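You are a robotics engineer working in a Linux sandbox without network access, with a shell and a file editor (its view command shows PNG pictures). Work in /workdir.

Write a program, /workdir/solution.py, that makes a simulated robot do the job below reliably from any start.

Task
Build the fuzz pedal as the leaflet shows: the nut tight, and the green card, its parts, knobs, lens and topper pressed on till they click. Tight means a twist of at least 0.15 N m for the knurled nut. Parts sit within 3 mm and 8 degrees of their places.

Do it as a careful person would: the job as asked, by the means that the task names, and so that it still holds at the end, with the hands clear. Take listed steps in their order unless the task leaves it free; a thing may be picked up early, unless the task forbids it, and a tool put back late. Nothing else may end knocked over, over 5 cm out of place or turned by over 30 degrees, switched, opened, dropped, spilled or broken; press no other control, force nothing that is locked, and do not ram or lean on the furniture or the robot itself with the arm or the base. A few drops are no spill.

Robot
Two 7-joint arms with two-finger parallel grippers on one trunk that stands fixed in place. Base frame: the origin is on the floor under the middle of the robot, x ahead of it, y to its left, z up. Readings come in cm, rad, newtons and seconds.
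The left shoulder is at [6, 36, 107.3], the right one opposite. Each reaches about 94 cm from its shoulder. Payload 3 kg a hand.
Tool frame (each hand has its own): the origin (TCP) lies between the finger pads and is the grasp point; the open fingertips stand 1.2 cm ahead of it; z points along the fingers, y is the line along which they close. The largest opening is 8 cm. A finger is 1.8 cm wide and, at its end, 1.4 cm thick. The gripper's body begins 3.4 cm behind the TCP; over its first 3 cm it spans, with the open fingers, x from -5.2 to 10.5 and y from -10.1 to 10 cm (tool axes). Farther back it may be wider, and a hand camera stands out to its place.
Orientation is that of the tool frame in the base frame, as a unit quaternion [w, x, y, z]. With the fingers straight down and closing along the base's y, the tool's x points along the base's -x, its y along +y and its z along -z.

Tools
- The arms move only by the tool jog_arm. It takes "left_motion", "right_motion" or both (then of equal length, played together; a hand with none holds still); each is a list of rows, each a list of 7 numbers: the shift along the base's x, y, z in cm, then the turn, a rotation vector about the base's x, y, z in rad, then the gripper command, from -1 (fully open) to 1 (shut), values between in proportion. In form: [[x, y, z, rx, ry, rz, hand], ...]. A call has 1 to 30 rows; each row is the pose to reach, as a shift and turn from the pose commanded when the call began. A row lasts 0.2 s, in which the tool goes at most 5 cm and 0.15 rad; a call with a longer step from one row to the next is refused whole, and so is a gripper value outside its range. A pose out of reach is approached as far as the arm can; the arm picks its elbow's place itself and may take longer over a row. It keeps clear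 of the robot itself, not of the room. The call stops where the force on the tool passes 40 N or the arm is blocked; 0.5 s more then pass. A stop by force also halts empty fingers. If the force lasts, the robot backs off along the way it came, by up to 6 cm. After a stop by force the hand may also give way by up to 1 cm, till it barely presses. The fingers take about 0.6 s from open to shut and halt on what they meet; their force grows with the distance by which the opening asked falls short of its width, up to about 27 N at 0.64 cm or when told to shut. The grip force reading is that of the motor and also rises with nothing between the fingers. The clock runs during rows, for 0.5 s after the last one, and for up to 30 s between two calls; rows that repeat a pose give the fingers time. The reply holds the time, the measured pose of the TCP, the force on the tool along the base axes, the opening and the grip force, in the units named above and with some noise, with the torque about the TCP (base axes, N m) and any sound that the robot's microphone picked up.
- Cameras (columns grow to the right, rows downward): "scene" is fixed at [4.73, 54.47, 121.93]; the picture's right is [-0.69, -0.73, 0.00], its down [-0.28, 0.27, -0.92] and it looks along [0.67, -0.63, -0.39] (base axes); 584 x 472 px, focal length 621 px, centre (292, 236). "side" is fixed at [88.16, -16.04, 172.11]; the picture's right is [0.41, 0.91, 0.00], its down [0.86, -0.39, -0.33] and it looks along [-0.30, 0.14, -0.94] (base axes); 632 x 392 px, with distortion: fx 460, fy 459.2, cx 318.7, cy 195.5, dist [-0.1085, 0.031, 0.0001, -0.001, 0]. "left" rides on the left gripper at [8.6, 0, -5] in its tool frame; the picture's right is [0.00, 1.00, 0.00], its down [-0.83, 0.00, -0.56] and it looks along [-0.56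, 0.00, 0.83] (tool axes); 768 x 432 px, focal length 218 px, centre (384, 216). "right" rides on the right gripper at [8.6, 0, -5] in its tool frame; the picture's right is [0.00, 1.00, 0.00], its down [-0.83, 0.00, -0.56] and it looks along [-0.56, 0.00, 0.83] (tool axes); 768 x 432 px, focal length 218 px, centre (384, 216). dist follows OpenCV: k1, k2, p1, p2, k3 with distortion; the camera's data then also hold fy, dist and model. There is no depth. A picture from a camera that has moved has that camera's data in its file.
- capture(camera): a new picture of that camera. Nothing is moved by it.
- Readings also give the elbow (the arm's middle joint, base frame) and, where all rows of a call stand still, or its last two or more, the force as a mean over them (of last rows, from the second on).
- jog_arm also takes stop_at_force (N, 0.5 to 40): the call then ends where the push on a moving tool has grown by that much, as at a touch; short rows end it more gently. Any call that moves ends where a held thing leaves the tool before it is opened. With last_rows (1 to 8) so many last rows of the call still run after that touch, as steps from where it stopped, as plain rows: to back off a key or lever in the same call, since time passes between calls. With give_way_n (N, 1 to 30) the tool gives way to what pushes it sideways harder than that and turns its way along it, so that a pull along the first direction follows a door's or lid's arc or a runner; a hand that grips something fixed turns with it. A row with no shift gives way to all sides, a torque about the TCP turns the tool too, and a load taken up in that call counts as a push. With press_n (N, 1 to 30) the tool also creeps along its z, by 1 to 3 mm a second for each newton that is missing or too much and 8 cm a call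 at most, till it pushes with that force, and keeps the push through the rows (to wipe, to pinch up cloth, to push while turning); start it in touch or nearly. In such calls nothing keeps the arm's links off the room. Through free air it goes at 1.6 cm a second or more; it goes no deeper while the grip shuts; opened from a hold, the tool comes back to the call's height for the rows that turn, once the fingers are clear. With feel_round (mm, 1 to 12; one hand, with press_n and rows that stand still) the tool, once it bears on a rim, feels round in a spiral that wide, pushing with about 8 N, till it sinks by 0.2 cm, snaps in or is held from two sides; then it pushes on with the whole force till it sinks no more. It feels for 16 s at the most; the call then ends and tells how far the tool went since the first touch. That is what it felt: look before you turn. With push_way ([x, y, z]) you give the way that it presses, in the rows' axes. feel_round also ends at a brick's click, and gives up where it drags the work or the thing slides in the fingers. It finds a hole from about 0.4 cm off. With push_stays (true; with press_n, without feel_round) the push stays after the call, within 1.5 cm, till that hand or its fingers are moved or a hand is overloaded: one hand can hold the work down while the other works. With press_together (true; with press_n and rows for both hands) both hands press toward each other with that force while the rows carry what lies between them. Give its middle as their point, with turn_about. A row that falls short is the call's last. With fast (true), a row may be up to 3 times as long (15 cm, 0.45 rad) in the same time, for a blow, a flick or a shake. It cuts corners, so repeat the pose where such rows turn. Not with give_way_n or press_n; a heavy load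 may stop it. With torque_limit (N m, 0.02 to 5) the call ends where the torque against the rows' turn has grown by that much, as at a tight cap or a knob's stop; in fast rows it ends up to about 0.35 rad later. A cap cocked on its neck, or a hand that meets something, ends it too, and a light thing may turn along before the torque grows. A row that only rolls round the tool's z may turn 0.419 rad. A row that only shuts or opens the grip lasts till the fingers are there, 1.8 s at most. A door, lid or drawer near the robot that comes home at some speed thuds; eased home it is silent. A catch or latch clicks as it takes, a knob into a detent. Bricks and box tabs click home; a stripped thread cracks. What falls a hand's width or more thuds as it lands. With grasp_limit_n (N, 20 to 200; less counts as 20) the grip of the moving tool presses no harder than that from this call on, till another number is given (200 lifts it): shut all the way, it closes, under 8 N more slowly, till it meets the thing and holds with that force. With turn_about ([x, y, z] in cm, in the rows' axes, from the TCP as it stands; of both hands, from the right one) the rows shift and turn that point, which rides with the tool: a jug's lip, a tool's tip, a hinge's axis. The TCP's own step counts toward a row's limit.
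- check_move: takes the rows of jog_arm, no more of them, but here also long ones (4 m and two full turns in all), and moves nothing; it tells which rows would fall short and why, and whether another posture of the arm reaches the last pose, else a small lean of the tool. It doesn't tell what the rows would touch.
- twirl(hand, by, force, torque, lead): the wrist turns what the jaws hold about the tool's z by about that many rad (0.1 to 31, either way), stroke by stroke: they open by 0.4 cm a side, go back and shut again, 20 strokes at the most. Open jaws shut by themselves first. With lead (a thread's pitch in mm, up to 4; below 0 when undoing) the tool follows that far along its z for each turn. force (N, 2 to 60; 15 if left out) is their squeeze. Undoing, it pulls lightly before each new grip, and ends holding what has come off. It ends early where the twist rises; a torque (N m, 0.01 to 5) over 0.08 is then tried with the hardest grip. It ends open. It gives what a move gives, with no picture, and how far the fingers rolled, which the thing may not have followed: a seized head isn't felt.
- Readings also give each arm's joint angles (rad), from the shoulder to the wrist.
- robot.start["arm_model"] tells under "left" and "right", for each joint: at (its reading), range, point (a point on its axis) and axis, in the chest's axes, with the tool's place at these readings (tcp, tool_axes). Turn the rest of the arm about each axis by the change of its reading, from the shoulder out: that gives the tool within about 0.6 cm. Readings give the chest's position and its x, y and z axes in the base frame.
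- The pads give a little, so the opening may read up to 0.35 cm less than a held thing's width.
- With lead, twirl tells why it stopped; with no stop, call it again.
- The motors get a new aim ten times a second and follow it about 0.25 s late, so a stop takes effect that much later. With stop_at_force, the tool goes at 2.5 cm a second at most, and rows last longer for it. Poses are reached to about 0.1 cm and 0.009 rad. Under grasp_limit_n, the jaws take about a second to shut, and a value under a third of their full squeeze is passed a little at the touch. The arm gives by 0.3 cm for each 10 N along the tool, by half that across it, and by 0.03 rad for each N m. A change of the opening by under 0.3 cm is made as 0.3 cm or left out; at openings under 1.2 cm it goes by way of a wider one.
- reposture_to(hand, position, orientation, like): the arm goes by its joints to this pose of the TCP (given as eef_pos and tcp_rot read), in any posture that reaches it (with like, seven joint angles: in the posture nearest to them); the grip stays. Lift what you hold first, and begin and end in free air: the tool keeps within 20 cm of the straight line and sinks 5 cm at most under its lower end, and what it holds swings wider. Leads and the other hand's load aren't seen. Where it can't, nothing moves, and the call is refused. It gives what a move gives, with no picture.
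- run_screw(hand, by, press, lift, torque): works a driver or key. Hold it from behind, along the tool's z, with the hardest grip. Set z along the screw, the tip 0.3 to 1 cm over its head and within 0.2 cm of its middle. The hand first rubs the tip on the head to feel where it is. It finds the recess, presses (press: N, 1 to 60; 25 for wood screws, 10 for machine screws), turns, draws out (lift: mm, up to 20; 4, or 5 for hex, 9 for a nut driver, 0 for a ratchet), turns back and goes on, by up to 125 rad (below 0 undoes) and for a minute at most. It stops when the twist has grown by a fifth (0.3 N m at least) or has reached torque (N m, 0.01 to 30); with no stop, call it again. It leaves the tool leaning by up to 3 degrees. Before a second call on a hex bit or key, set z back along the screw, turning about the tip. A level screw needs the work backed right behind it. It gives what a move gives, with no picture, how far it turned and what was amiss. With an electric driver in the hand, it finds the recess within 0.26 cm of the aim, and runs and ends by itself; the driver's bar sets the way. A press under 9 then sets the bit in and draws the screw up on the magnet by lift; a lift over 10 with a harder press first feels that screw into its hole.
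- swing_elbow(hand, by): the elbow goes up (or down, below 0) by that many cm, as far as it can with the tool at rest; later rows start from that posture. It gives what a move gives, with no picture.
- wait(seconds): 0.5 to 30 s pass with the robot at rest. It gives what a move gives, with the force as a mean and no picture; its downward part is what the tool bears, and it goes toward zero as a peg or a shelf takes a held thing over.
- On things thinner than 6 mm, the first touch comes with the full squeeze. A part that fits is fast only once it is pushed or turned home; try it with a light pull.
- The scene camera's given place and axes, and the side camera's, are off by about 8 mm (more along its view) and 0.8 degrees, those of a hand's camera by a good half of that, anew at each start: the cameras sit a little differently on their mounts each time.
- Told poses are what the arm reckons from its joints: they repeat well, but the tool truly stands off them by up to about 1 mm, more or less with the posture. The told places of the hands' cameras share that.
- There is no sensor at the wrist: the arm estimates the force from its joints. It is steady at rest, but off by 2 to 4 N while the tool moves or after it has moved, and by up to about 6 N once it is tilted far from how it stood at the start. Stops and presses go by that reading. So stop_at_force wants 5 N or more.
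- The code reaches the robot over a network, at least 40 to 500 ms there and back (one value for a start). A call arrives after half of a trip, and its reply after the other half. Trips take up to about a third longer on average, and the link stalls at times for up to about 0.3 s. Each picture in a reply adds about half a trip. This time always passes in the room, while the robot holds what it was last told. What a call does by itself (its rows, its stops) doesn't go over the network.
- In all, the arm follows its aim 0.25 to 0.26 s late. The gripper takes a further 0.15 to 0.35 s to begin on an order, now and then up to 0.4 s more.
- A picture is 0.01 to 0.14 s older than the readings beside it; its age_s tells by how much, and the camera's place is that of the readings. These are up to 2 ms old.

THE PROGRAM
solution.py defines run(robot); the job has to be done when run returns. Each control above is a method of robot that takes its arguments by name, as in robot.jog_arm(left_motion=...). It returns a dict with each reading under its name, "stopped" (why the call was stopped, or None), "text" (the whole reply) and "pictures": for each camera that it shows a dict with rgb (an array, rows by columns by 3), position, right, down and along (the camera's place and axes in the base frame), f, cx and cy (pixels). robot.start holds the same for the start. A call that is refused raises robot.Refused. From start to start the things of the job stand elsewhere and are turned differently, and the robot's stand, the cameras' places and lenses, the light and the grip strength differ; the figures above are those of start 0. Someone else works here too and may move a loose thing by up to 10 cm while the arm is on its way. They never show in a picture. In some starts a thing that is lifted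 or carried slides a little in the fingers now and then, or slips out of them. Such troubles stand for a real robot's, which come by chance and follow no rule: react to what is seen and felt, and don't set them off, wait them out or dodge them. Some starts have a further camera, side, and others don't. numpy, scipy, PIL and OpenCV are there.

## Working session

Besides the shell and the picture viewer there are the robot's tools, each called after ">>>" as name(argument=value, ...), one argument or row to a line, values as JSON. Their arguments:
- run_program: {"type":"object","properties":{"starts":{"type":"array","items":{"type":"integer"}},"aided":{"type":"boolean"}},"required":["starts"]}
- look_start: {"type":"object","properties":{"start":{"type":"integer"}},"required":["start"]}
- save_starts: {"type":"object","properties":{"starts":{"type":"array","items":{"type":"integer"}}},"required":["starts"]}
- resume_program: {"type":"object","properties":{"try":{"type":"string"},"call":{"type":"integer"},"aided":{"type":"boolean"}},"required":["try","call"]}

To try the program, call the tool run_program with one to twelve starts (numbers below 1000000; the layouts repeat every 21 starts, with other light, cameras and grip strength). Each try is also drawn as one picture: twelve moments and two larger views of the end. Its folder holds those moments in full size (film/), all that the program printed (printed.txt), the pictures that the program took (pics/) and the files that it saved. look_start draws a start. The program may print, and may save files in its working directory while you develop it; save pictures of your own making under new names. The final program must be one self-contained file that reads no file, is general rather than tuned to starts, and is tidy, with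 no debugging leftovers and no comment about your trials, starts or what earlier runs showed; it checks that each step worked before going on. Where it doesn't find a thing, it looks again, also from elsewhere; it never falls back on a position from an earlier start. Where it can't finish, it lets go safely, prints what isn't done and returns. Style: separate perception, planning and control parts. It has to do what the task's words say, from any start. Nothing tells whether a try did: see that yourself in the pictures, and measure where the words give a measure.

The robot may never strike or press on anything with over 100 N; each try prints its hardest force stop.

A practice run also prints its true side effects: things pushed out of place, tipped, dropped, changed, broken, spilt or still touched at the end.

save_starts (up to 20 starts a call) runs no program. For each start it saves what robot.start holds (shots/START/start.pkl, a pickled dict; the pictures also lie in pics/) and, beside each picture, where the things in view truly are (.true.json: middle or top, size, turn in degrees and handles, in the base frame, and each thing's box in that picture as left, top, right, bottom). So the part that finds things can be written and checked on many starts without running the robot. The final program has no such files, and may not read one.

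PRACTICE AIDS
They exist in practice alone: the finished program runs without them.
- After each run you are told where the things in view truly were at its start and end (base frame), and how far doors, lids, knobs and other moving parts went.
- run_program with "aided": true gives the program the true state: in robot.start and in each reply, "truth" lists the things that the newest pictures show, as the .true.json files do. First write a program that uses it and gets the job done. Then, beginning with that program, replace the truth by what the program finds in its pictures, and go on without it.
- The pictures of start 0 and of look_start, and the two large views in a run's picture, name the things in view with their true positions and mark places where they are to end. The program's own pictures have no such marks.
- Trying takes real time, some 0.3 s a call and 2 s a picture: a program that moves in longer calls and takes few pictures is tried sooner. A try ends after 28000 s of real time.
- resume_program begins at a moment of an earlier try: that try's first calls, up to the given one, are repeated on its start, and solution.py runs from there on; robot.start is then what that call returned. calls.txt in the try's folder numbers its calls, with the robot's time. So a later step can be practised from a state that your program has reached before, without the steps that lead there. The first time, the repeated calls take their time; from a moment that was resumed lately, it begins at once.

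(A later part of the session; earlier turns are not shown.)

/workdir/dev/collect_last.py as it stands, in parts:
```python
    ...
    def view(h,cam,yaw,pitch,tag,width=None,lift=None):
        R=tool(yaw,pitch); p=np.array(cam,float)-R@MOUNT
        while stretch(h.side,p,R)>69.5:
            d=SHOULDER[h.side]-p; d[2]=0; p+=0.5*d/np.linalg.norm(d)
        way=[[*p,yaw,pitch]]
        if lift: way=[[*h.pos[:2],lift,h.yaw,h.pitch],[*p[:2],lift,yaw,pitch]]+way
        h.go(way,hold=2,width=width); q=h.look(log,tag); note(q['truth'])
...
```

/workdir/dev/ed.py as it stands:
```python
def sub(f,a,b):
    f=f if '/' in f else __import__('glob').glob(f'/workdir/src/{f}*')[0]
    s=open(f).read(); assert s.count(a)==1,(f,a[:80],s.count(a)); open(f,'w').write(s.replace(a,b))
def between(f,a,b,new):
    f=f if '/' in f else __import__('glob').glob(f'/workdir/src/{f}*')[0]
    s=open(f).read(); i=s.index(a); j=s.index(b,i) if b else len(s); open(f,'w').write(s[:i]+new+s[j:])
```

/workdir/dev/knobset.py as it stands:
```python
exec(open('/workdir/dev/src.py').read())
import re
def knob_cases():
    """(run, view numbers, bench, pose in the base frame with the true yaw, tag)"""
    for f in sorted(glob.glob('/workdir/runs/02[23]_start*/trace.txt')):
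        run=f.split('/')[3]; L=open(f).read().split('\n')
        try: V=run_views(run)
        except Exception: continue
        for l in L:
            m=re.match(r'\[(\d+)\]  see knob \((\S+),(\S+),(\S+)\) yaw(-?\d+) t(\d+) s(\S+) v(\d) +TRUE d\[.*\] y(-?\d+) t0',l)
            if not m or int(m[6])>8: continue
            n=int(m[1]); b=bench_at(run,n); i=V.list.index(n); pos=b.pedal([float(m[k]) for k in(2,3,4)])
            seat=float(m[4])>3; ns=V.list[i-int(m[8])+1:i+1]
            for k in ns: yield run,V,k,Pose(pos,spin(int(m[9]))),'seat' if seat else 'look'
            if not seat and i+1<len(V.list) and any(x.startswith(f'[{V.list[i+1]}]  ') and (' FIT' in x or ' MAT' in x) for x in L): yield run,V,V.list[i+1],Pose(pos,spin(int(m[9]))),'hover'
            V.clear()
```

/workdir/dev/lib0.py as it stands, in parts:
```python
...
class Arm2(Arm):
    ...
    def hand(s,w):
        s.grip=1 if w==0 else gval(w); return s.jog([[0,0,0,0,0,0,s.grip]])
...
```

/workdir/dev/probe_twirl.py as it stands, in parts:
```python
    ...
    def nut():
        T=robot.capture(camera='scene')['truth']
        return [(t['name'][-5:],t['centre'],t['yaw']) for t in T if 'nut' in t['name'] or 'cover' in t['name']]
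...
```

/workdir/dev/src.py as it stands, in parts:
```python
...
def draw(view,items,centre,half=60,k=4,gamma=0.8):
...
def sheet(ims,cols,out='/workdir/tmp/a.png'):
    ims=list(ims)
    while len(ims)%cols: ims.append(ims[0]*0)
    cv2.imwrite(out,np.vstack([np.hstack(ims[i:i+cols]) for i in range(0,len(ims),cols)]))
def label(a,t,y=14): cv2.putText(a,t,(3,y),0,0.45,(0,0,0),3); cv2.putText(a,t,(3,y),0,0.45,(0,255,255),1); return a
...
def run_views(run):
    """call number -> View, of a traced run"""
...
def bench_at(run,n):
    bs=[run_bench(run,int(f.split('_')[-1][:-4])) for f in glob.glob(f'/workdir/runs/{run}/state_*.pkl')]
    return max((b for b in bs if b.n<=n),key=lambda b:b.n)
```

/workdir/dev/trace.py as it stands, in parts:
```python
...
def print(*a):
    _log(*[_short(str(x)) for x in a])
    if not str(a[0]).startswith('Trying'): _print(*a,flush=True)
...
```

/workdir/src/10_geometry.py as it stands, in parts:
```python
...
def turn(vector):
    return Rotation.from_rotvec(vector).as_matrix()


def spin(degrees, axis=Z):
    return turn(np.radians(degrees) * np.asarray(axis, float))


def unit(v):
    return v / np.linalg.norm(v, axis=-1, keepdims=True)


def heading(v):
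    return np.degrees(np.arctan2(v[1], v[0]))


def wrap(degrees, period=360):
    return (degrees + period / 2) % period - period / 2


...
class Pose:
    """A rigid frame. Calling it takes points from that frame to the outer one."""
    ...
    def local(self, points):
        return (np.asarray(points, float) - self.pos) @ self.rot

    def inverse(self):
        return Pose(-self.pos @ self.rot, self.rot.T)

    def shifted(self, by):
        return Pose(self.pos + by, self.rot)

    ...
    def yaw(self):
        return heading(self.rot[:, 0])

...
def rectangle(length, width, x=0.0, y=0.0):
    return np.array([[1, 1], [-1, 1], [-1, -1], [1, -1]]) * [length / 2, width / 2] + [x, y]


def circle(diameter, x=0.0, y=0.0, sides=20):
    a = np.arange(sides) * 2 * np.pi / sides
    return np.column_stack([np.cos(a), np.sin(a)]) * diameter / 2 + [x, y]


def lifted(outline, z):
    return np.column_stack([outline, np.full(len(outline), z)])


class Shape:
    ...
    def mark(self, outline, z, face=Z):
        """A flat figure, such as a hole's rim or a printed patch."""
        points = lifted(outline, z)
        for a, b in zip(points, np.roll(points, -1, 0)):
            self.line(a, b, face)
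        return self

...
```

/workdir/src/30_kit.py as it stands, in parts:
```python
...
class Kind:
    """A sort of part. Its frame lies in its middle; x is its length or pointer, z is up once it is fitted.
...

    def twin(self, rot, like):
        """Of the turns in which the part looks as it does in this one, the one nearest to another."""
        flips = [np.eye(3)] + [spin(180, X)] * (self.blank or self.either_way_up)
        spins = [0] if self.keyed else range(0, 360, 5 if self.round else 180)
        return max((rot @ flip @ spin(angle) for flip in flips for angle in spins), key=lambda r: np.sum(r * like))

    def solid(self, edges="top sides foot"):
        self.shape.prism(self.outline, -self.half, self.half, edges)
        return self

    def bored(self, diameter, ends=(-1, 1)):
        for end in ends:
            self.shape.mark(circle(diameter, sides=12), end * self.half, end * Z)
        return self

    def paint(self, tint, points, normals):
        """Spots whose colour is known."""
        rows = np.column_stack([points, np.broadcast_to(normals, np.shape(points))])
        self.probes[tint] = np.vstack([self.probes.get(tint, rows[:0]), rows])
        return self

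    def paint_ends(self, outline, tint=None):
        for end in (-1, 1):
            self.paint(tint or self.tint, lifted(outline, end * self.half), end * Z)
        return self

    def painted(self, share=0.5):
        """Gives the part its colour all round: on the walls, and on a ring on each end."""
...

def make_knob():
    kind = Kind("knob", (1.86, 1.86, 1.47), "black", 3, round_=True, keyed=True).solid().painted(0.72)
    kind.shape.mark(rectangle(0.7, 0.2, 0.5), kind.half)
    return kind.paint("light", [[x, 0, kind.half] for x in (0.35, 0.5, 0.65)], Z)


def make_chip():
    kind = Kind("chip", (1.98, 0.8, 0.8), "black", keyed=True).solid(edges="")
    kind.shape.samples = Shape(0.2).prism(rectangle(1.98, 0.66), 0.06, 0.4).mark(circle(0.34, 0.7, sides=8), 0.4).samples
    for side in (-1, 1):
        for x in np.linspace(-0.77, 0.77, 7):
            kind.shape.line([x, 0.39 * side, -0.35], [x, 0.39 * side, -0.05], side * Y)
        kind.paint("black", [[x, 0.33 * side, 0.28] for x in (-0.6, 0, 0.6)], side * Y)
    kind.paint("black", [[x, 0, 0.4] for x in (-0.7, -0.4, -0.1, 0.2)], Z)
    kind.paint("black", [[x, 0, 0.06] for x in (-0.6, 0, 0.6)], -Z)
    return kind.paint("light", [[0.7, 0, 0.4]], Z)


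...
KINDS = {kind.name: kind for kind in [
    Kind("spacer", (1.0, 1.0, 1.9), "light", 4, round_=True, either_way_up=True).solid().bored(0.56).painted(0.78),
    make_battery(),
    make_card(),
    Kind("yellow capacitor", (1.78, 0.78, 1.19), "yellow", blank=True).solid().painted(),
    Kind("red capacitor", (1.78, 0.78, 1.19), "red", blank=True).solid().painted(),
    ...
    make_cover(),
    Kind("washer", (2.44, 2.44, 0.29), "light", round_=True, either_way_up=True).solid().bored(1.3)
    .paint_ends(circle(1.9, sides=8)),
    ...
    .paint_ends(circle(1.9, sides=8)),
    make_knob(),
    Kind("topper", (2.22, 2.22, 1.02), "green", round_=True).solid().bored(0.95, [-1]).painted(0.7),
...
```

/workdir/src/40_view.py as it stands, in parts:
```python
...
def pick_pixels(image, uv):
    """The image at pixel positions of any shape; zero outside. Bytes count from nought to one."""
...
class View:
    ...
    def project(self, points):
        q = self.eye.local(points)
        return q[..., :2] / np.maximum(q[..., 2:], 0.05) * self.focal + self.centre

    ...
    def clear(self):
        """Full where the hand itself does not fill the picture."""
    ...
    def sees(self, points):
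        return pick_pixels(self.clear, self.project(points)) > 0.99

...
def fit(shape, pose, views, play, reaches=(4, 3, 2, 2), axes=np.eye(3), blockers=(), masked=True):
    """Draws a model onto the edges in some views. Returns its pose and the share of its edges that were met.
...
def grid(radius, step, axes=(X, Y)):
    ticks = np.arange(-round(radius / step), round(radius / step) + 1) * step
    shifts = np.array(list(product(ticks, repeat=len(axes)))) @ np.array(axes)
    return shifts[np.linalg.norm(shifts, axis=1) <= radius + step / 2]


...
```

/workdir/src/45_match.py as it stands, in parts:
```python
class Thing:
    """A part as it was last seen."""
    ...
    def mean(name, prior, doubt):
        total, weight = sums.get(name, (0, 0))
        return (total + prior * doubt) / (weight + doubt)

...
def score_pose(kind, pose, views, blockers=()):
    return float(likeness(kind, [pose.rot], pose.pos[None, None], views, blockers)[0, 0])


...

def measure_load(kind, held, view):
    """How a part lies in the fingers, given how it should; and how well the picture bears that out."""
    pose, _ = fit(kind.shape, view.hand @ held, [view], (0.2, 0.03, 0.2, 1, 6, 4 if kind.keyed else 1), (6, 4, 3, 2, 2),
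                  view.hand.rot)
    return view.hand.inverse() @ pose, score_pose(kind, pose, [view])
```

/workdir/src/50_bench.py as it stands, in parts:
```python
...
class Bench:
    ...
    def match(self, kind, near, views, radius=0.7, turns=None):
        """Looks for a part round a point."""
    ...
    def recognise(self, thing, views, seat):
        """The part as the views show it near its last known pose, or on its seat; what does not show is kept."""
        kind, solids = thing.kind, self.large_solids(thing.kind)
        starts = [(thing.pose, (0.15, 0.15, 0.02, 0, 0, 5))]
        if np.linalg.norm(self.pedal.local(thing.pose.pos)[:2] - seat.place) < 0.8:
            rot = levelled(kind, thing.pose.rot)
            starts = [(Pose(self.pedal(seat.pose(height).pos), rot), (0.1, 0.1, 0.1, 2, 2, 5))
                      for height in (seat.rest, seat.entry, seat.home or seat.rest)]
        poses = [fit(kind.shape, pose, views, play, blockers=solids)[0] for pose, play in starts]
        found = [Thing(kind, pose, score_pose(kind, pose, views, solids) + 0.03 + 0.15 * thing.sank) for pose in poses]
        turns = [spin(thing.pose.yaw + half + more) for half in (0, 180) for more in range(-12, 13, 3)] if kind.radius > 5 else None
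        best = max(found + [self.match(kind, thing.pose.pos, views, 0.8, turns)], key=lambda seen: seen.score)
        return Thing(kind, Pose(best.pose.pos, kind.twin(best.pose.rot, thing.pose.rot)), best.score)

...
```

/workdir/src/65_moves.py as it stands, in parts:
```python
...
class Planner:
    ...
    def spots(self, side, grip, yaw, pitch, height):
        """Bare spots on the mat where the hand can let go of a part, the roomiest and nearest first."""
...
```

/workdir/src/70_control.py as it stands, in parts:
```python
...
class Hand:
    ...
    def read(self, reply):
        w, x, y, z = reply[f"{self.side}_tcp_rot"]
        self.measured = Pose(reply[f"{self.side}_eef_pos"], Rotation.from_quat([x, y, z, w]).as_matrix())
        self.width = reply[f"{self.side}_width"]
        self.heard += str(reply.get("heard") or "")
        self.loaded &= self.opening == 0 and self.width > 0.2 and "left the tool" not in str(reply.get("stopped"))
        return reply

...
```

View /workdir/tmp/a.png

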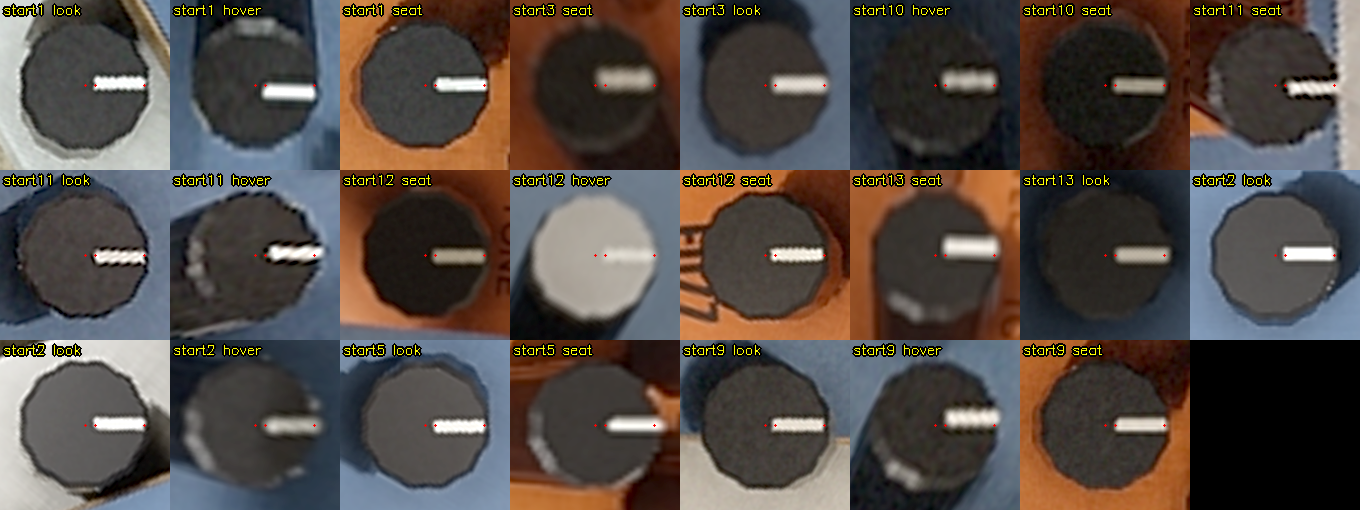

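```bash
cd /workdir && cat > tmp/v6.py <<'EOF'
exec(open('/workdir/dev/knobset.py').read())
K=KINDS['knob']
def pointer(pose,view,x0=.27,x1=.75,h=0.06):
    along,across=np.linspace(x0,x1,16),np.linspace(-.4,.4,41)
    for _ in range(3):
        P=pose(np.stack(np.broadcast_arrays(along[:,None],across[None,:],K.half+h),-1))
        g=pick_pixels(view.image,view.project(P)).min(-1)
        base=np.percentile(g,25,axis=1,keepdims=True); top=g.max(1,keepdims=True)
        w=np.maximum(g-base-.3*(top-base),0)+1e-9
        c=(w*across).sum(1)/w.sum(1); (b,a),res,*_=np.polyfit(along,c,1,full=True)
        if _==0: off=a+b*.5
        pose=pose@Pose([0,a,0],spin(np.degrees(np.arctan(b))))
    return pose,off,float((top-base).min()),(res[0]/16)**.5,view.sees(P.reshape(-1,3)).mean()
R=[]; rng=np.random.default_rng(0)
for run,V,n,pose,tag in knob_cases():
    v=V[n]; p,_=fit(K.shape,pose,[v],(.2,.2,.02,0,0,0))
    q,off,con,res,s=pointer(Pose(p.pos,spin(p.yaw+rng.uniform(-10,10))),v); _,off,*_=pointer(p,v,h=0)
    e=p.local(v.eye.pos)-[0,0,K.half]
    R.append((tag,wrap(q.yaw-pose.yaw),off,e[1]/e[2],np.degrees(np.arctan2(np.hypot(*e[:2]),e[2])),np.linalg.norm(e),con,res,s,run[4:],n))
for tag in('look','hover','seat'):
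    e=np.array([r[1] for r in R if r[0]==tag]); print(tag,len(e),'mean %.2f sd %.2f'%(e.mean(),e.std()),np.sort(np.abs(e))[-6:].round(1))
A=np.array([r[1:9] for r in R]); print('off vs slope',np.polyfit(A[:,2],A[:,1],1))
for r in sorted(R,key=lambda r:-abs(r[1]))[:10]: print(r[0],np.round(r[1:9],3),r[9:])
print(np.percentile(A[:,5],[0,10,50]),np.percentile(A[:,6],[50,90,100]))
for lo,hi in((0,20),(20,35),(35,45),(45,90)): m=(A[:,3]>=lo)&(A[:,3]<hi); print(lo,m.sum(),A[m,0].std().round(2))
EOF
python3 tmp/v6.py
```

```text
Traceback (most recent call last):
  File "/workdir/tmp/v6.py", line 17, in <module>
    q,off,con,res,s=pointer(Pose(p.pos,spin(p.yaw+rng.uniform(-10,10))),v); _,off,*_=pointer(p,v,h=0)
                    ~~~~~~~^^^^^^^^^^^^^^^^^^^^^^^^^^^^^^^^^^^^^^^^^^^^^^^
  File "/workdir/tmp/v6.py", line 13, in pointer
    return pose,off,float((top-base).min()),(res[0]/16)**.5,view.sees(P.reshape(-1,3)).mean()
                ^^^
UnboundLocalError: cannot access local variable 'off' where it is not associated with a value
```

```bash
cd /workdir && sed -i 's/for _ in range(3):/for it in range(3):/; s/if _==0: off/if it==0: off/' tmp/v6.py && python3 tmp/v6.py
```

```text
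look 33 mean 0.01 sd 0.49 [0.5 0.6 0.9 1.2 1.2 1.4]
hover 29 mean -0.45 sd 0.96 [1.2 1.5 1.7 2.  2.  3.6]
seat 50 mean 0.13 sd 0.60 [0.8 0.9 1.2 1.4 1.6 2.1]
off vs slope [-0.091  0.001]
hover [-3.56  -0.005 -0.814 42.714 12.266  0.218  0.006  1.   ] ('start12', 763)
seat [ 2.053  0.022 -0.272 15.315 10.909  0.935  0.001  1.   ] ('start11', 528)
hover [-2.007 -0.098  0.957 43.732 13.192  0.791  0.001  1.   ] ('start1', 566)
hover [-1.964 -0.078  0.756 46.333 12.425  0.662  0.004  1.   ] ('start12', 747)
hover [-1.722  0.021 -0.263 43.487 13.933  0.78   0.002  1.   ] ('start11', 477)
seat [-1.582  0.109 -0.833 39.866 12.641  0.834  0.001  1.   ] ('start13', 670)
hover [-1.499  0.     0.179 39.643 13.77   0.56   0.003  1.   ] ('start1', 596)
look [-1.383 -0.018  0.195 11.09  10.223  0.816  0.002  1.   ] ('start5', 876)
seat [ 1.355  0.092 -0.701 39.364 13.566  0.469  0.003  1.   ] ('start3', 650)
hover [-1.248 -0.052  0.718 44.111 12.562  0.443  0.002  1.   ] ('start13', 652)
[0.218 0.535 0.817] [0.002 0.003 0.006]
0 57 0.53
20 2 0.17
35 47 0.89
45 6 0.82
```

```bash
cd /workdir && for s in 8 4; do echo == $s; awk '/===== 1[234] knob/{on=1} on' runs/023_start$s/trace.txt | grep -E 'see|NOT|MAT|Try' | grep -v 't0 *$' | cut -c1-150 | head -12; done
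```

```text
== 8
[671]  see knob (-11.59,-14.21,0.07) yaw-81 t36 s0.56 v1  TRUE d[-0.1, 0.1, 0.0] y-50 t34
[676] Trying again: the knob is no longer there.
[680]  see knob (-11.59,-14.27,0.06) yaw-58 t40 s0.61 v1  TRUE d[-0.1, 0.1, 0.0] y-50 t34
[685] Trying again: the knob is no longer there.
[689]  see knob (-11.58,-14.23,0.12) yaw-56 t42 s0.55 v1  TRUE d[-0.1, 0.1, -0.0] y-50 t34
[694] Trying again: the knob is no longer there.
[698]  see knob (-11.59,-14.21,0.11) yaw-54 t42 s0.67 v1  TRUE d[-0.1, 0.1, -0.0] y-50 t34
[703] Trying again: the knob is no longer there.
[707]  see knob (-11.60,-14.19,0.11) yaw-53 t42 s0.64 v1  TRUE d[-0.1, 0.0, -0.0] y-50 t34
[712] Trying again: the knob is no longer there.
[716]  see knob (-11.61,-14.18,0.11) yaw-52 t42 s0.64 v1  TRUE d[-0.1, 0.0, -0.0] y-50 t34
[721] Trying again: the knob is no longer there.
== 4
[594]  see knob (-12.46,-9.52,-0.06) yaw-80 t90 s0.58 v1  TRUE d[0.0, -0.1, -0.0] y-171 t90
[599]  MAT r c1.4 d0.65 p0.0 w1.86 (-12.08,-9.44,0.60)y11p35 > (-5.77,-9.39,1.64)y100p-32  TRUE d[-0.0, -0.1, -0.0] y-171 t90
[610]  see knob (-5.78,-9.37,0.75) yaw1 t180 s0.79 v1  TRUE d[-0.1, -0.0, -0.0] y-110 t180
[614]  MAT r c1.0 d0.76 p0.0 w1.86 (-5.78,-9.81,1.60)y91p-32 > (-5.86,9.87,1.56)y91p51  TRUE d[-0.0, -0.0, -0.0] y-110 t180
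[625]  see knob (-6.03,9.22,0.94) yaw-2 t90 s0.65 v1  TRUE d[-0.0, -0.0, -0.0] y-92 t90
[630]  MAT r c0.9 d0.65 p0.0 w1.86 (-6.00,10.00,1.55)y88p51 > (-5.87,-9.44,1.67)y88p-32  TRUE d[-0.0, -0.0, -0.0] y-92 t90
[641]  see knob (-5.89,-8.96,0.75) yaw-1 t180 s0.81 v1  TRUE d[-0.0, -0.0, -0.0] y-125 t180
[646]  MAT r c1.0 d0.76 p0.0 w1.86 (-5.91,-9.40,1.60)y88p-32 > (-5.84,9.87,1.56)y89p51  TRUE d[-0.0, -0.0, -0.1] y-125 t180
[657]  see knob (-5.83,9.20,0.94) yaw91 t90 s0.66 v1  TRUE d[-0.0, 0.0, -0.0] y-91 t90
[662]  MAT r c0.9 d0.65 p0.0 w1.86 (-5.81,10.00,1.55)y89p51 > (-5.86,-9.44,1.67)y89p-32  TRUE d[-0.0, -0.0, -0.0] y-91 t90
[673]  see knob (-5.83,-9.04,0.75) yaw-1 t180 s0.80 v1  TRUE d[-0.0, -0.0, -0.1] y-124 t180
[678]  MAT r c1.0 d0.76 p0.0 w1.86 (-5.84,-9.48,1.60)y89p-32 > (-5.84,9.87,1.56)y89p51  TRUE d[-0.0, -0.0, -0.1] y-124 t180
```

```bash
cd /workdir && cat > tmp/v7.py <<'EOF'
exec(open('/workdir/dev/src.py').read())
ims=[]
for run,items in (('023_start8',[(680,(-11.59,-14.27,.06)),(685,(-11.59,-14.27,.06))]),('023_start4',[(594,(-12.46,-9.52,-.06)),(599,(-12.46,-9.52,-.06)),(610,(-5.78,-9.37,.75)),(614,(-5.78,-9.37,.75)),(625,(-6.03,9.22,.94)),(630,(-6.03,9.22,.94))])):
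    V=run_views(run)
    for n,p in items:
        b=bench_at(run,n); n=max(k for k in V.list if k<=n); ims.append(label(draw(V[n],[],b.pedal(p),45,4),f'{run} {n}'))
sheet(ims,4)
EOF
python3 tmp/v7.py
```

```text
(no output)
```

View /workdir/tmp/a.png

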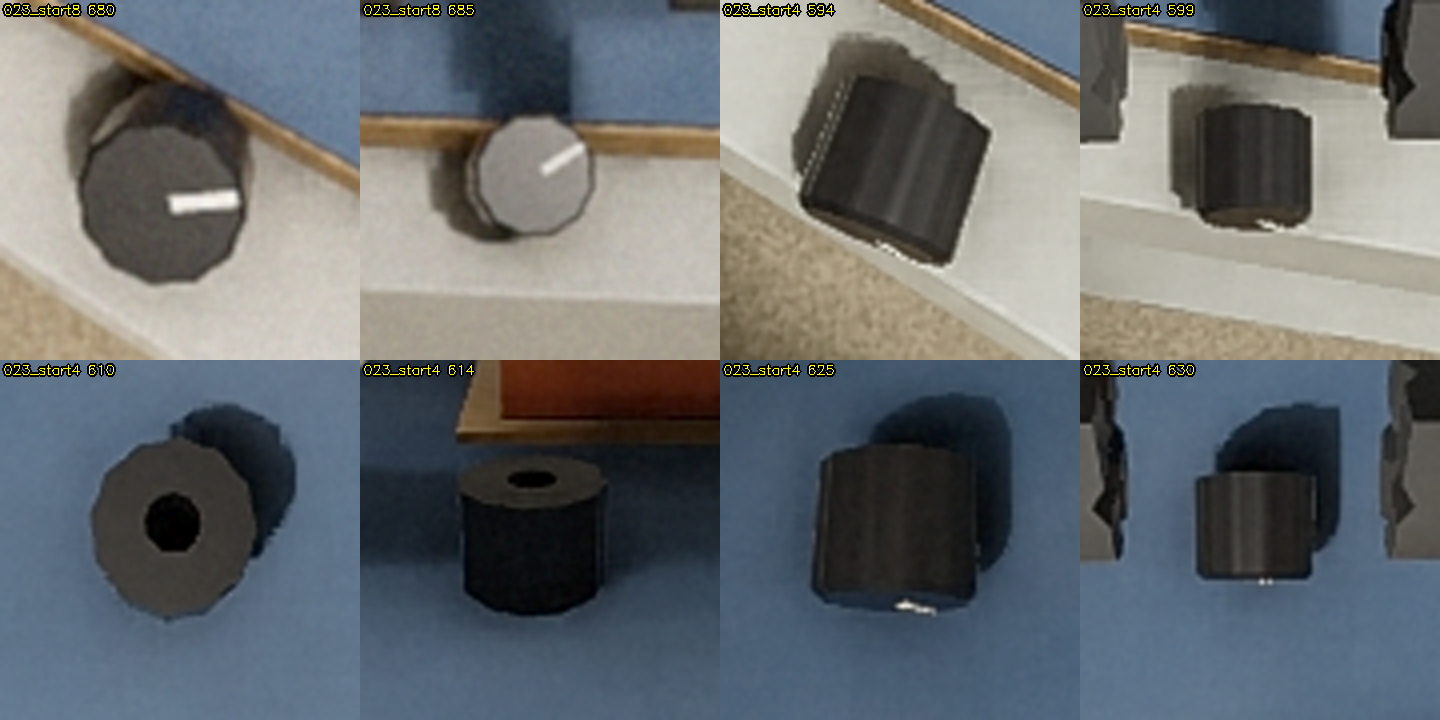

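```bash
cd /workdir && python3 - <<'EOF'
import re,glob,numpy as np,collections
S=collections.defaultdict(list)
for f in sorted(glob.glob('/workdir/runs/02[23]_start*/trace.txt')):
    L=open(f).read().split('\n'); name=''
    for i,l in enumerate(L):
        if '=====' in l: name=' '.join(l.split()[3:5]).split(' cpu')[0]
        m=re.search(r'load d(\[.*?\]) r(\[.*?\]) s(\S+) w(\S+) +TRUE d(\[.*?\]) y(-?\d+) t(\d+)',l)
        if m:
            d,r,t=(np.array(eval(m[k])) for k in(1,2,5)); t[2]-=1.8*(name=='card')
            S[name].append([*d,*r,float(m[3])])
            if np.abs(t).max()>.25 and 'start11' not in f or 3<int(m[7])<170: print(f.split('/')[3],name,l[:150])
for k,v in S.items(): print(k,len(v),np.median(v,0).round(2),np.std(v,0).round(2))
EOF
grep -c "left the tool" runs/02[23]*/trace.txt | tr '\n' ' ' | sed 's/runs.//g; s/.trace.txt//g'
```

```text
022_start3 washer [496]   load d[0.0, -0.01, 0.02] r[-0.5, 8.2, 0.0] s0.50 w2.29  TRUE d[-0.0, 0.0, -0.0] y10 t10
023_start0 washer [526]   load d[-0.02, -0.01, -0.07] r[-0.4, -0.5, 0.0] s0.44 w2.3  TRUE d[-0.1, 0.1, 0.1] y0 t5
023_start0 nut [625]   load d[0.02, -0.0, 0.05] r[0.1, -1.5, 0.0] s-0.12 w2.52  TRUE d[-0.2, -0.0, 0.0] y165 t21
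023_start10 washer [403]   load d[-0.04, -0.01, -0.1] r[-0.5, -0.4, -0.0] s0.26 w2.23  TRUE d[0.0, -0.1, 0.1] y30 t5
023_start12 washer [637]   load d[0.03, -0.01, 0.07] r[-0.3, 1.2, 0.0] s0.28 w2.25  TRUE d[0.1, -0.1, 0.3] y0 t3
023_start2 washer [422]   load d[-0.01, -0.02, -0.03] r[-0.4, -1.4, -0.0] s0.34 w2.21  TRUE d[0.1, 0.0, 0.2] y45 t7
023_start4 washer [523]   load d[-0.06, 0.01, -0.07] r[0.5, 0.3, -0.0] s0.48 w2.28  TRUE d[-0.0, 0.1, 0.1] y0 t6
023_start5 washer [561]   load d[-0.02, 0.01, -0.05] r[0.5, 0.1, 0.0] s0.73 w2.24  TRUE d[-0.0, -0.0, 0.2] y0 t4
023_start5 nut [683]   load d[-0.0, -0.01, 0.04] r[-0.0, 3.4, -0.0] s0.05 w2.51  TRUE d[-0.0, -0.0, 0.1] y18 t21
023_start6 washer [377]   load d[-0.05, -0.0, -0.09] r[0.1, -1.0, 0.0] s-0.16 w2.21  TRUE d[-0.0, -0.1, 0.1] y0 t11
023_start8 washer [555]   load d[-0.02, 0.01, -0.05] r[0.4, -2.1, 0.0] s0.16 w2.23  TRUE d[-0.1, 0.1, 0.1] y31 t7
023_start9 washer [407]   load d[-0.04, -0.0, -0.07] r[0.1, -1.9, -0.0] s0.30 w2.28  TRUE d[0.0, -0.0, 0.2] y0 t8
spacer 57 [ 0.01  0.   -0.03  0.   -0.5   0.    0.32] [0.04 0.01 0.04 0.08 1.58 0.01 0.2 ]
battery 14 [-0.02  0.   -0.06  0.    1.   -0.1   0.28] [0.08 0.01 0.07 0.08 1.56 0.6  0.25]
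card 14 [ 0.05  0.   -0.03 -0.2   0.   -0.1   0.22] [0.03 0.01 0.03 0.43 0.11 0.2  0.06]
red capacitor 17 [-0.05  0.   -0.04  0.1  -3.8   0.    0.63] [0.03 0.   0.04 0.08 2.19 0.06 0.09]
yellow capacitor 20 [-0.06  0.   -0.04  0.    1.3   0.    0.2 ] [0.02 0.   0.04 0.   0.87 0.   0.07]
chip 13 [-0.05 -0.01 -0.07  0.    0.3  -0.8   0.23] [0.04 0.02 0.05 0.09 2.   1.56 0.4 ]
cover 13 [ 0.    0.   -0.01  0.   -0.1   0.1   0.64] [0.03 0.01 0.03 0.2  0.22 0.13 0.06]
washer 13 [-0.02  0.   -0.05 -0.1  -0.5   0.    0.44] [0.02 0.01 0.05 0.37 2.51 0.   0.22]
nut 17 [ 0.    0.   -0.05  0.   -1.2   0.    0.82] [0.04 0.01 0.05 0.11 1.2  0.   0.31]
knob 27 [-0.06  0.    0.    0.   -2.    0.2   0.42] [0.04 0.01 0.07 0.1  2.6  0.83 0.21]
lens 8 [-0.02  0.   -0.12  0.   -2.65  0.    0.22] [0.05 0.   0.07 0.05 0.44 0.   0.16]
022_start1:4 022_start3:0 022_start4:0 023_start0:0 023_start10:0 023_start11:2 023_start12:0 023_start13:0 023_start2:0 023_start4:0 023_start5:0 023_start6:0 023_start7:0 023_start8:0 023_start9:2 
```

```bash
cd /workdir && awk '/===== 11/{on=1} /===== 12/{on=0} on' runs/023_start5/trace.txt | grep -v twi | cut -c1-170; awk '/===== 6/{on=1} /===== 7/{on=0} on' runs/023_start12/trace.txt | cut -c1-170
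```

```text
[572] ===== 11 nut cpu82 r [0.6, 0.7, 0.0, 1.7, -0.3, 0.6, 0.8]
[575]  see nut (-11.52,-23.97,-0.60) yaw2 t0 s0.63 v1  TRUE d[0.0, -0.0, 0.5] y26 t26
[585]  MAT r c1.5 d0.61 p0.2 w2.61 (-12.14,-23.96,0.55)y-1p-20 > (-6.22,-11.82,1.39)y0p4  TRUE d[-0.0, -0.0, 0.1] y26 t26
[590]   let go (-5.92,-11.88,0.09)
[596]  see nut (-5.85,-11.73,0.39) yaw4 t0 s0.94 v1  TRUE d[0.0, 0.0, 0.0] y25 t0
[601]  FIT r c0.3 d0.61 p0.0 w2.59 (-5.86,-11.74,1.32)y43p0 > (-4.20,-0.00,6.22)y45p0  TRUE d[0.0, 0.0, 0.1] y25 t0
[606]   load d[-0.01, 0.0, 0.04] r[-0.1, -0.8, 0.0] s0.88 w2.44  TRUE d[0.0, 0.0, 0.0] y28 t0
[608]     jog 7 (-4.18,-0.02,6.21) F [0.0, 3.0, -2.0] w2.44  touch   
[608]   let go (-4.17,-0.02,4.89)
[617]  see nut (-4.18,0.02,5.19) yaw4 t1 s0.99 v2  TRUE d[-0.0, -0.0, 0.1] y28 t0
[674]  see nut (-4.14,0.07,4.70) yaw4 t1 s0.88 v2  TRUE d[0.0, 0.0, 0.1] y17 t3
[678]  FIT r c0.3 d0.62 p0.0 w2.61 (-4.15,0.06,5.61)y45p0 > (-4.20,-0.00,6.20)y45p0  TRUE d[0.0, 0.0, 0.1] y17 t3
[683]   load d[-0.0, -0.01, 0.04] r[-0.0, 3.4, -0.0] s0.05 w2.51  TRUE d[-0.0, -0.0, 0.1] y18 t21
[685]   let go (-4.22,-0.03,4.68)
[694]  see nut (-4.18,0.06,4.77) yaw3 t1 s0.83 v2  TRUE d[-0.0, -0.1, 0.2] y17 t0
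[751]  NOT nut (-4.18,0.06,4.77) yaw3 t1 s-0.24 v2  TRUE d[-2.3, -0.9, 0.3] y-28 t2
[757]  see nut (-6.36,-0.73,4.69) yaw-3 t0 s0.41 v2  TRUE d[-0.1, -0.1, 0.4] y-28 t2
[761]  FIT r c0.1 d0.79 p0.0 w2.56 (-6.35,-0.74,5.32)y31p0 > (-4.20,0.00,5.92)y29p0  TRUE d[-0.1, -0.1, 0.4] y-28 t2
[763]     jog 8 (-6.36,-0.63,5.94) F [1.0, 2.0, 1.0] w3.67  touch   
[763] Trying again: the fingers met something beside the nut.
[770]  see nut (-6.46,-0.60,4.71) yaw-4 t0 s0.53 v2  TRUE d[-0.0, -0.0, 0.3] y-28 t0
[774]  FIT r c0.1 d0.77 p0.0 w2.59 (-6.46,-0.60,5.32)y15p0 > (-4.20,0.00,5.90)y14p0  TRUE d[-0.0, -0.1, 0.3] y-28 t0
[779]   load d[-0.08, 0.01, -0.05] r[-0.2, 0.3, -0.0] s0.33 w2.46  TRUE d[0.0, 0.0, 0.1] y-29 t2
[781]   let go (-4.21,-0.02,4.56)
[790]  see nut (-4.20,0.15,4.79) yaw-5 t1 s0.84 v2  TRUE d[-0.0, -0.1, 0.2] y-29 t0
[211] ===== 6 red capacitor cpu55 l [0.1, 0.7, 0.3, 1.7, -0.3, 0.8, 0.6]
[219]  NOT red capacitor (6.75,11.25,0.89) yaw16 t90 s-0.28 v2  TRUE d[5.5, -25.0, -1.0] y108 t90
[225]  NOT red capacitor (-7.12,12.68,0.89) yaw99 t90 s-0.34 v2  TRUE d[-2.7, -30.1, -0.5] y89 t90
[228]  sweep left 0 20 17
[259]  see red capacitor (12.22,-13.82,-0.12) yaw111 t90 s0.19 v3  TRUE d[0.1, 0.0, 0.0] y108 t90
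[265]  MAT r c1.6 d0.59 p0.0 w1.20 (11.69,-13.94,1.30)y18p-32 > (-0.48,-10.55,2.32)y15p-32  TRUE d[0.1, -0.0, 0.0] y108 t90
[267]     jog 8 (11.65,-13.92,1.91) F [2.0, -1.0, 2.0] w2.36  touch   
[267] Trying again: the fingers met something beside the red capacitor.
[280]  see red capacitor (12.38,-13.77,-0.11) yaw100 t90 s0.19 v3  TRUE d[-0.1, -0.0, 0.0] y108 t90
[286] Trying again: the red capacitor is no longer there.
[300]  see red capacitor (12.41,-13.75,-0.11) yaw81 t90 s0.24 v3  TRUE d[-0.1, -0.0, 0.0] y108 t90
[306]  MAT r c5.3 d0.24 p2.2 w1.33 (11.72,-13.57,1.27)y-15p-27 > (-0.59,-10.58,2.28)y15p-27  TRUE d[-0.1, -0.0, 0.0] y108 t90
[308]     jog 8 (11.71,-13.56,1.66) F [-0.0, -1.0, 1.0] w2.43  touch   
[308] Trying again: the fingers met something beside the red capacitor.
[322]  see red capacitor (12.39,-13.75,-0.11) yaw62 t90 s0.22 v3  TRUE d[-0.1, -0.0, 0.0] y108 t90
[333]  MAT r c1.7 d0.79 p0.0 w1.19 (11.74,-13.82,0.96)y11p-27 > (2.54,-13.48,1.97)y8p-27  TRUE d[0.0, -0.1, 0.0] y108 t90
[338]   let go (3.15,-13.44,0.40)
[344]  see red capacitor (3.63,-13.30,0.38) yaw-172 t90 s0.69 v1  TRUE d[-0.0, 0.0, 0.0] y-172 t90
[348]  MAT r c0.5 d0.60 p0.0 w1.19 (3.63,-13.30,1.32)y8p0 > (1.60,-17.90,1.34)y8p0  TRUE d[-0.0, -0.0, 0.0] y-172 t90
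[353]   let go (1.59,-17.92,-0.22)
[359]  see red capacitor (1.56,-17.85,0.39) yaw-172 t90 s0.73 v1  TRUE d[0.1, -0.1, 0.0] y-172 t90
[364]  MAT r c2.5 d0.43 p0.0 w1.78 (1.44,-16.99,1.55)y98p51 > (-1.25,-11.44,1.63)y98p-32  TRUE d[0.1, -0.1, 0.0] y-172 t90
[369]   let go (-1.39,-10.50,0.06)
[375]  see red capacitor (-1.39,-10.57,0.59) yaw-172 t0 s0.81 v1  TRUE d[-0.0, -0.0, 0.0] y-172 t0
[380]  FIT r c0.7 d0.82 p0.0 w1.78 (-1.34,-10.91,1.52)y98p0 > (0.32,-2.08,4.02)y90p0  TRUE d[-0.0, -0.0, -0.0] y-172 t0
[385]   load d[-0.07, 0.0, -0.04] r[0.1, 3.7, -0.0] s0.42 w1.69  TRUE d[-0.0, 0.0, -0.0] y-180 t0
[387]     jog 7 (0.36,-2.12,4.01) F [1.0, 0.0, 1.0] w1.69  touch   
[387]   let go (0.36,-1.77,2.49)
[397]  see red capacitor (0.33,-1.70,3.20) yaw179 t0 s0.87 v2  TRUE d[0.0, -0.0, -0.1] y-180 t0
[400]     jog 20 (0.34,-1.79,4.92) F [1.0, -0.0, 2.0] w0.0  touch   
[401]     jog 27 (0.34,-1.74,4.77) F [-10.0, -7.0, 24.0] w0.0 snap None   
[402]     jog 27 (0.47,-1.67,4.79) F [-1.0, -0.0, 5.0] w0.97  the force on the tool passed its limit at 40 N (the readings are from after the stop)   [0.5, 1.0, 0.2, 1.1,
```

```bash
cd /workdir
python3 - <<'EOF'
exec(open('dev/ed.py').read())
# kit
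between('30','def make_knob','def make_chip','''POINTER_Z = 0.82


def make_knob():
    kind = Kind("knob", (1.86, 1.86, 1.47), "black", 3, round_=True, keyed=True).solid().bored(0.62, [-1]).painted(0.72)
    kind.shape.mark(rectangle(0.7, 0.2, 0.5), POINTER_Z)
    return kind.paint("light", [[x, 0, POINTER_Z] for x in (0.35, 0.5, 0.65)], Z)


def make_washer(name, diameter, bore, height):
    kind = Kind(name, (diameter, diameter, height), "light", round_=True, either_way_up=True).solid().bored(bore)
    kind.press = (kind.half * Z, 1.7)
    return kind.paint_ends(circle(1.9, sides=8))


''')
between('30','    Kind("washer"','    make_knob(),','''    make_washer("washer", 2.44, 1.3, 0.29),
    make_washer("nut", 2.6, 1.25, 0.78),
''')
between('30','    def twin(','    def solid','''    def twin(self, rot, like):
        """Of the turns in which the part looks as it does in this one, the one nearest to another."""
        rolled = self.round and abs(rot[2, 2]) < 0.3
        flips = [np.eye(3)] + [spin(180, X)] * int(self.blank or self.either_way_up or rolled)
        spins = [0] if self.keyed and not rolled else range(0, 360, 5 if self.round else 180)
        return max((rot @ flip @ spin(angle) for flip in flips for angle in spins), key=lambda r: np.sum(r * like))

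''')
# pointer
sub('45','def measure_load(','''def read_pointer(pose, views):
    """A knob's pose, set right by the end that is best in view: its top has a white line, its underside a dark bore."""
    flip, spokes = Pose(rot=spin(180, X)), np.stack([circle(d, sides=72) for d in np.linspace(0.7, 1.4, 6)], 1)
    facing, end, view = max(((unit(view.eye.pos - pose.pos) @ end.rot[:, 2] * view.sees(end(lifted(circle(1.6), POINTER_Z))).all(),
                              end, view) for end in (pose, pose @ flip) for view in views), key=lambda face: face[0])

    def brightness(spots):
        points = np.concatenate([spots, np.full((*spots.shape[:-1], 1), POINTER_Z)], -1)
        return pick_pixels(view.image, view.project(end(points))).min(-1)

    rays = brightness(spokes).mean(1)
    lines = rays - np.maximum(np.roll(rays, 9), np.roll(rays, -9))
    if facing < 0.4 or lines.max() < 0.1:
        return end @ flip if facing >= 0.4 and brightness(circle(0.2)).mean() < 0.7 * np.median(rays) else pose
    end = end @ Pose(rot=spin(5 * lines.argmax()))
    middle, along, across = end.pos, np.linspace(0.27, 0.75, 16), np.linspace(-0.4, 0.4, 41)
    for _ in range(3):
        strips = brightness(np.stack(np.meshgrid(along, across, indexing="ij"), -1))
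        level = 0.7 * np.percentile(strips, 25, axis=1, keepdims=True) + 0.3 * strips.max(1, keepdims=True)
        weights = np.maximum(strips - level, 1e-9)
        slope, offset = np.polyfit(along, weights @ across / weights.sum(1), 1)
        end = end @ Pose(offset * Y, turn(np.arctan(slope) * Z))
    return Pose(middle, end.rot)


def still_there(thing, view):
    """Whether a picture shows a part about where it was last seen."""
    pose, met = fit(thing.kind.shape, thing.pose, [view], (0.15, 0.15, 0.05, 3, 3, 5))
    return met > 0.5 or score_pose(thing.kind, pose, [view]) > min(0.05, thing.score - 0.3)


def measure_load(''')
between('45','def measure_load(',None,'''def measure_load(kind, held, view):
    """How a part lies in the fingers: as it was taken, unless the picture clearly shows that it has slid."""
    def slid(by):
        return fit(kind.shape, view.hand @ held.shifted(by), [view], (0.2, 0.01, 0.2, 0, 0, 0), (4, 3, 2, 2), view.hand.rot)

    stayed, met = slid(np.zeros(3))
    pose, better = max(map(slid, grid(0.5, 0.35, (X, Z))), key=lambda result: result[1])
    seen = view.hand.inverse() @ (pose if better > met + 0.15 else stayed)
    return seen if np.linalg.norm(seen.pos - held.pos) > 0.25 and max(met, better) > 0.45 else held
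''')
sub('50','''        return Thing(kind, Pose(best.pose.pos, kind.twin(best.pose.rot, thing.pose.rot)), best.score)''',
'''        pose = Pose(best.pose.pos, kind.twin(best.pose.rot, thing.pose.rot))
        return Thing(kind, read_pointer(pose, views) if kind.name == "knob" else pose, best.score)''')
EOF
cat > tmp/v8.py <<'EOF'
exec(open('/workdir/dev/src.py').read())
import re
K=KINDS['knob']; R=[]
for f in sorted(glob.glob('/workdir/runs/02[23]_start*/trace.txt')):
    run=f.split('/')[3]; L=open(f).read().split('\n'); c=0
    try: V=run_views(run)
    except Exception: continue
    for l in L:
        m=re.match(r'\[(\d+)\]  see knob \((\S+),(\S+),(\S+)\) yaw(-?\d+) t(\d+) s(\S+) v(\d) +TRUE d\[.*\] y(-?\d+) t(\d+)',l)
        if not m or int(m[10])<8 or (c:=c+1)>7: continue
        n=int(m[1]); b=bench_at(run,n); i=V.list.index(n); pos=b.pedal([float(m[k]) for k in(2,3,4)]); b.loose=[t for t in b.loose if t.kind is not K]
        out=[]
        for vs in ([V[n]],[V[n],V[V.list[i+1]]]):
            t=b.match(K,pos,vs); p=read_pointer(t.pose,vs); f=max(abs(unit(v.eye.pos-pos)@p.rot[:,2]) for v in vs)
            out.append(f's{t.score:.2f} t{t.pose.tilt:.0f} ax{heading(t.pose.rot[:,2]):.0f} -> t{p.tilt:.0f} ax{heading(p.rot[:,2]):.0f} y{p.yaw:.0f} f{f:.2f}{"*" if p is not t.pose else ""}')
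        print(run[4:],n,'true y',m[9],'t',m[10],'|',' | '.join(out),still_there(t,V[V.list[i+1]]),flush=True); V.clear()
EOF
python3 tmp/v8.py
```

```text
start10 483 true y -3 t 90 | s0.51 t90 ax179 -> t90 ax179 y-179 f0.17 | s0.62 t90 ax-1 -> t90 ax-1 y-91 f0.17 True
start10 503 true y -33 t 90 | s0.53 t90 ax148 -> t90 ax148 y-122 f0.17 | s0.42 t90 ax-32 -> t90 ax-32 y158 f0.17 True
start10 519 true y -62 t 90 | s0.33 t90 ax-62 -> t90 ax-62 y119 f0.11 | s0.41 t90 ax-62 -> t90 ax118 y28 f0.87* True
start10 631 true y -15 t 87 | s0.52 t90 ax174 -> t90 ax174 y84 f0.11 | s0.32 t90 ax-7 -> t90 ax173 y-97 f0.80* True
start10 651 true y 68 t 180 | s0.85 t180 ax78 -> t180 ax78 y-2 f0.98* | s0.70 t180 ax33 -> t180 ax33 y-0 f0.98* True
start10 667 true y 93 t 86 | s0.49 t90 ax-89 -> t90 ax-89 y-86 f0.21 | s0.31 t90 ax92 -> t90 ax-88 y-178 f0.91* True
start10 687 true y 69 t 180 | s0.87 t180 ax-156 -> t180 ax-156 y-2 f0.99* | s0.78 t180 ax-163 -> t180 ax-163 y-2 f0.99* True
start13 551 true y -2 t 90 | s0.49 t90 ax-180 -> t90 ax-180 y-90 f0.29 | s0.14 t90 ax-179 -> t90 ax-179 y-89 f0.30 True
start13 562 true y -2 t 90 | s0.47 t90 ax178 -> t90 ax178 y88 f0.01 | s0.18 t90 ax-2 -> t90 ax-2 y88 f0.30 True
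start13 578 true y -2 t 90 | s0.33 t90 ax177 -> t90 ax177 y87 f0.02 | s0.03 t90 ax-6 -> t90 ax-6 y84 f0.30 True
start13 597 true y 11 t 180 | s0.54 t180 ax113 -> t180 ax113 y1 f0.78* | s0.46 t180 ax72 -> t180 ax72 y-1 f0.78* True
start13 618 true y 101 t 86 | s0.34 t90 ax-87 -> t90 ax-87 y-177 f0.56* | s0.13 t90 ax94 -> t90 ax-86 y-176 f0.91* True
start13 632 true y 101 t 86 | s0.23 t90 ax91 -> t90 ax-89 y-179 f0.54* | s0.13 t90 ax88 -> t90 ax-92 y178 f0.92* True
start2 592 true y 12 t 90 | s0.50 t90 ax-168 -> t90 ax-168 y102 f0.15 | s0.42 t90 ax-168 -> t90 ax-168 y102 f0.15 True
start2 602 true y 12 t 90 | s0.36 t90 ax11 -> t90 ax11 y-79 f0.18 | s0.31 t90 ax-168 -> t90 ax-168 y-78 f0.92* True
start4 594 true y -171 t 90 | s0.49 t90 ax-170 -> t90 ax-170 y179 f0.17 | s0.54 t90 ax-169 -> t90 ax-169 y101 f0.26 True
start4 610 true y -110 t 180 | s0.83 t180 ax-174 -> t180 ax-174 y4 f0.99* | s0.85 t180 ax27 -> t180 ax27 y0 f0.99* True
start4 625 true y -92 t 90 | s0.66 t90 ax-91 -> t90 ax-91 y179 f0.19 | s0.67 t90 ax-92 -> t90 ax-92 y178 f0.19 True
start4 641 true y -125 t 180 | s0.89 t180 ax174 -> t180 ax174 y-1 f0.98* | s0.78 t180 ax26 -> t180 ax26 y-0 f0.98* True
start4 657 true y -91 t 90 | s0.66 t90 ax-91 -> t90 ax-91 y-1 f0.19 | s0.61 t90 ax-91 -> t90 ax-91 y-1 f0.19 True
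start4 673 true y -124 t 180 | s0.87 t180 ax-143 -> t180 ax-143 y-1 f0.98* | s0.77 t180 ax43 -> t180 ax43 y3 f0.98* True
start4 689 true y -91 t 90 | s0.60 t90 ax-90 -> t90 ax-90 y-86 f0.19 | s0.71 t90 ax-91 -> t90 ax-91 y-1 f0.19 True
start8 671 true y -50 t 34 | s0.51 t42 ax-175 -> t42 ax-175 y-57 f0.84* | s0.20 t40 ax-175 -> t40 ax-175 y-62 f1.00* True
start8 680 true y -50 t 34 | s0.63 t41 ax-171 -> t41 ax-171 y-59 f0.87* | s0.32 t39 ax-177 -> t39 ax-177 y-61 f1.00* True
start8 689 true y -50 t 34 | s0.58 t42 ax-168 -> t42 ax-168 y-58 f0.87* | s0.34 t42 ax-169 -> t42 ax-169 y-61 f1.00* True
start8 698 true y -50 t 34 | s0.60 t42 ax-169 -> t42 ax-169 y-58 f0.87* | s0.17 t41 ax-177 -> t41 ax-177 y-64 f0.99* True
start8 707 true y -50 t 34 | s0.55 t41 ax-169 -> t41 ax-169 y-58 f0.87* | s0.11 t39 ax-179 -> t39 ax-179 y-63 f0.99* True
start8 716 true y -50 t 34 | s0.54 t42 ax-173 -> t42 ax-173 y-58 f0.87* | s0.33 t42 ax-171 -> t42 ax-171 y-61 f1.00* True
start8 725 true y -50 t 34 | s0.58 t41 ax-175 -> t41 ax-175 y-58 f0.87* | s0.31 t41 ax-175 -> t41 ax-175 y-63 f1.00* True
```

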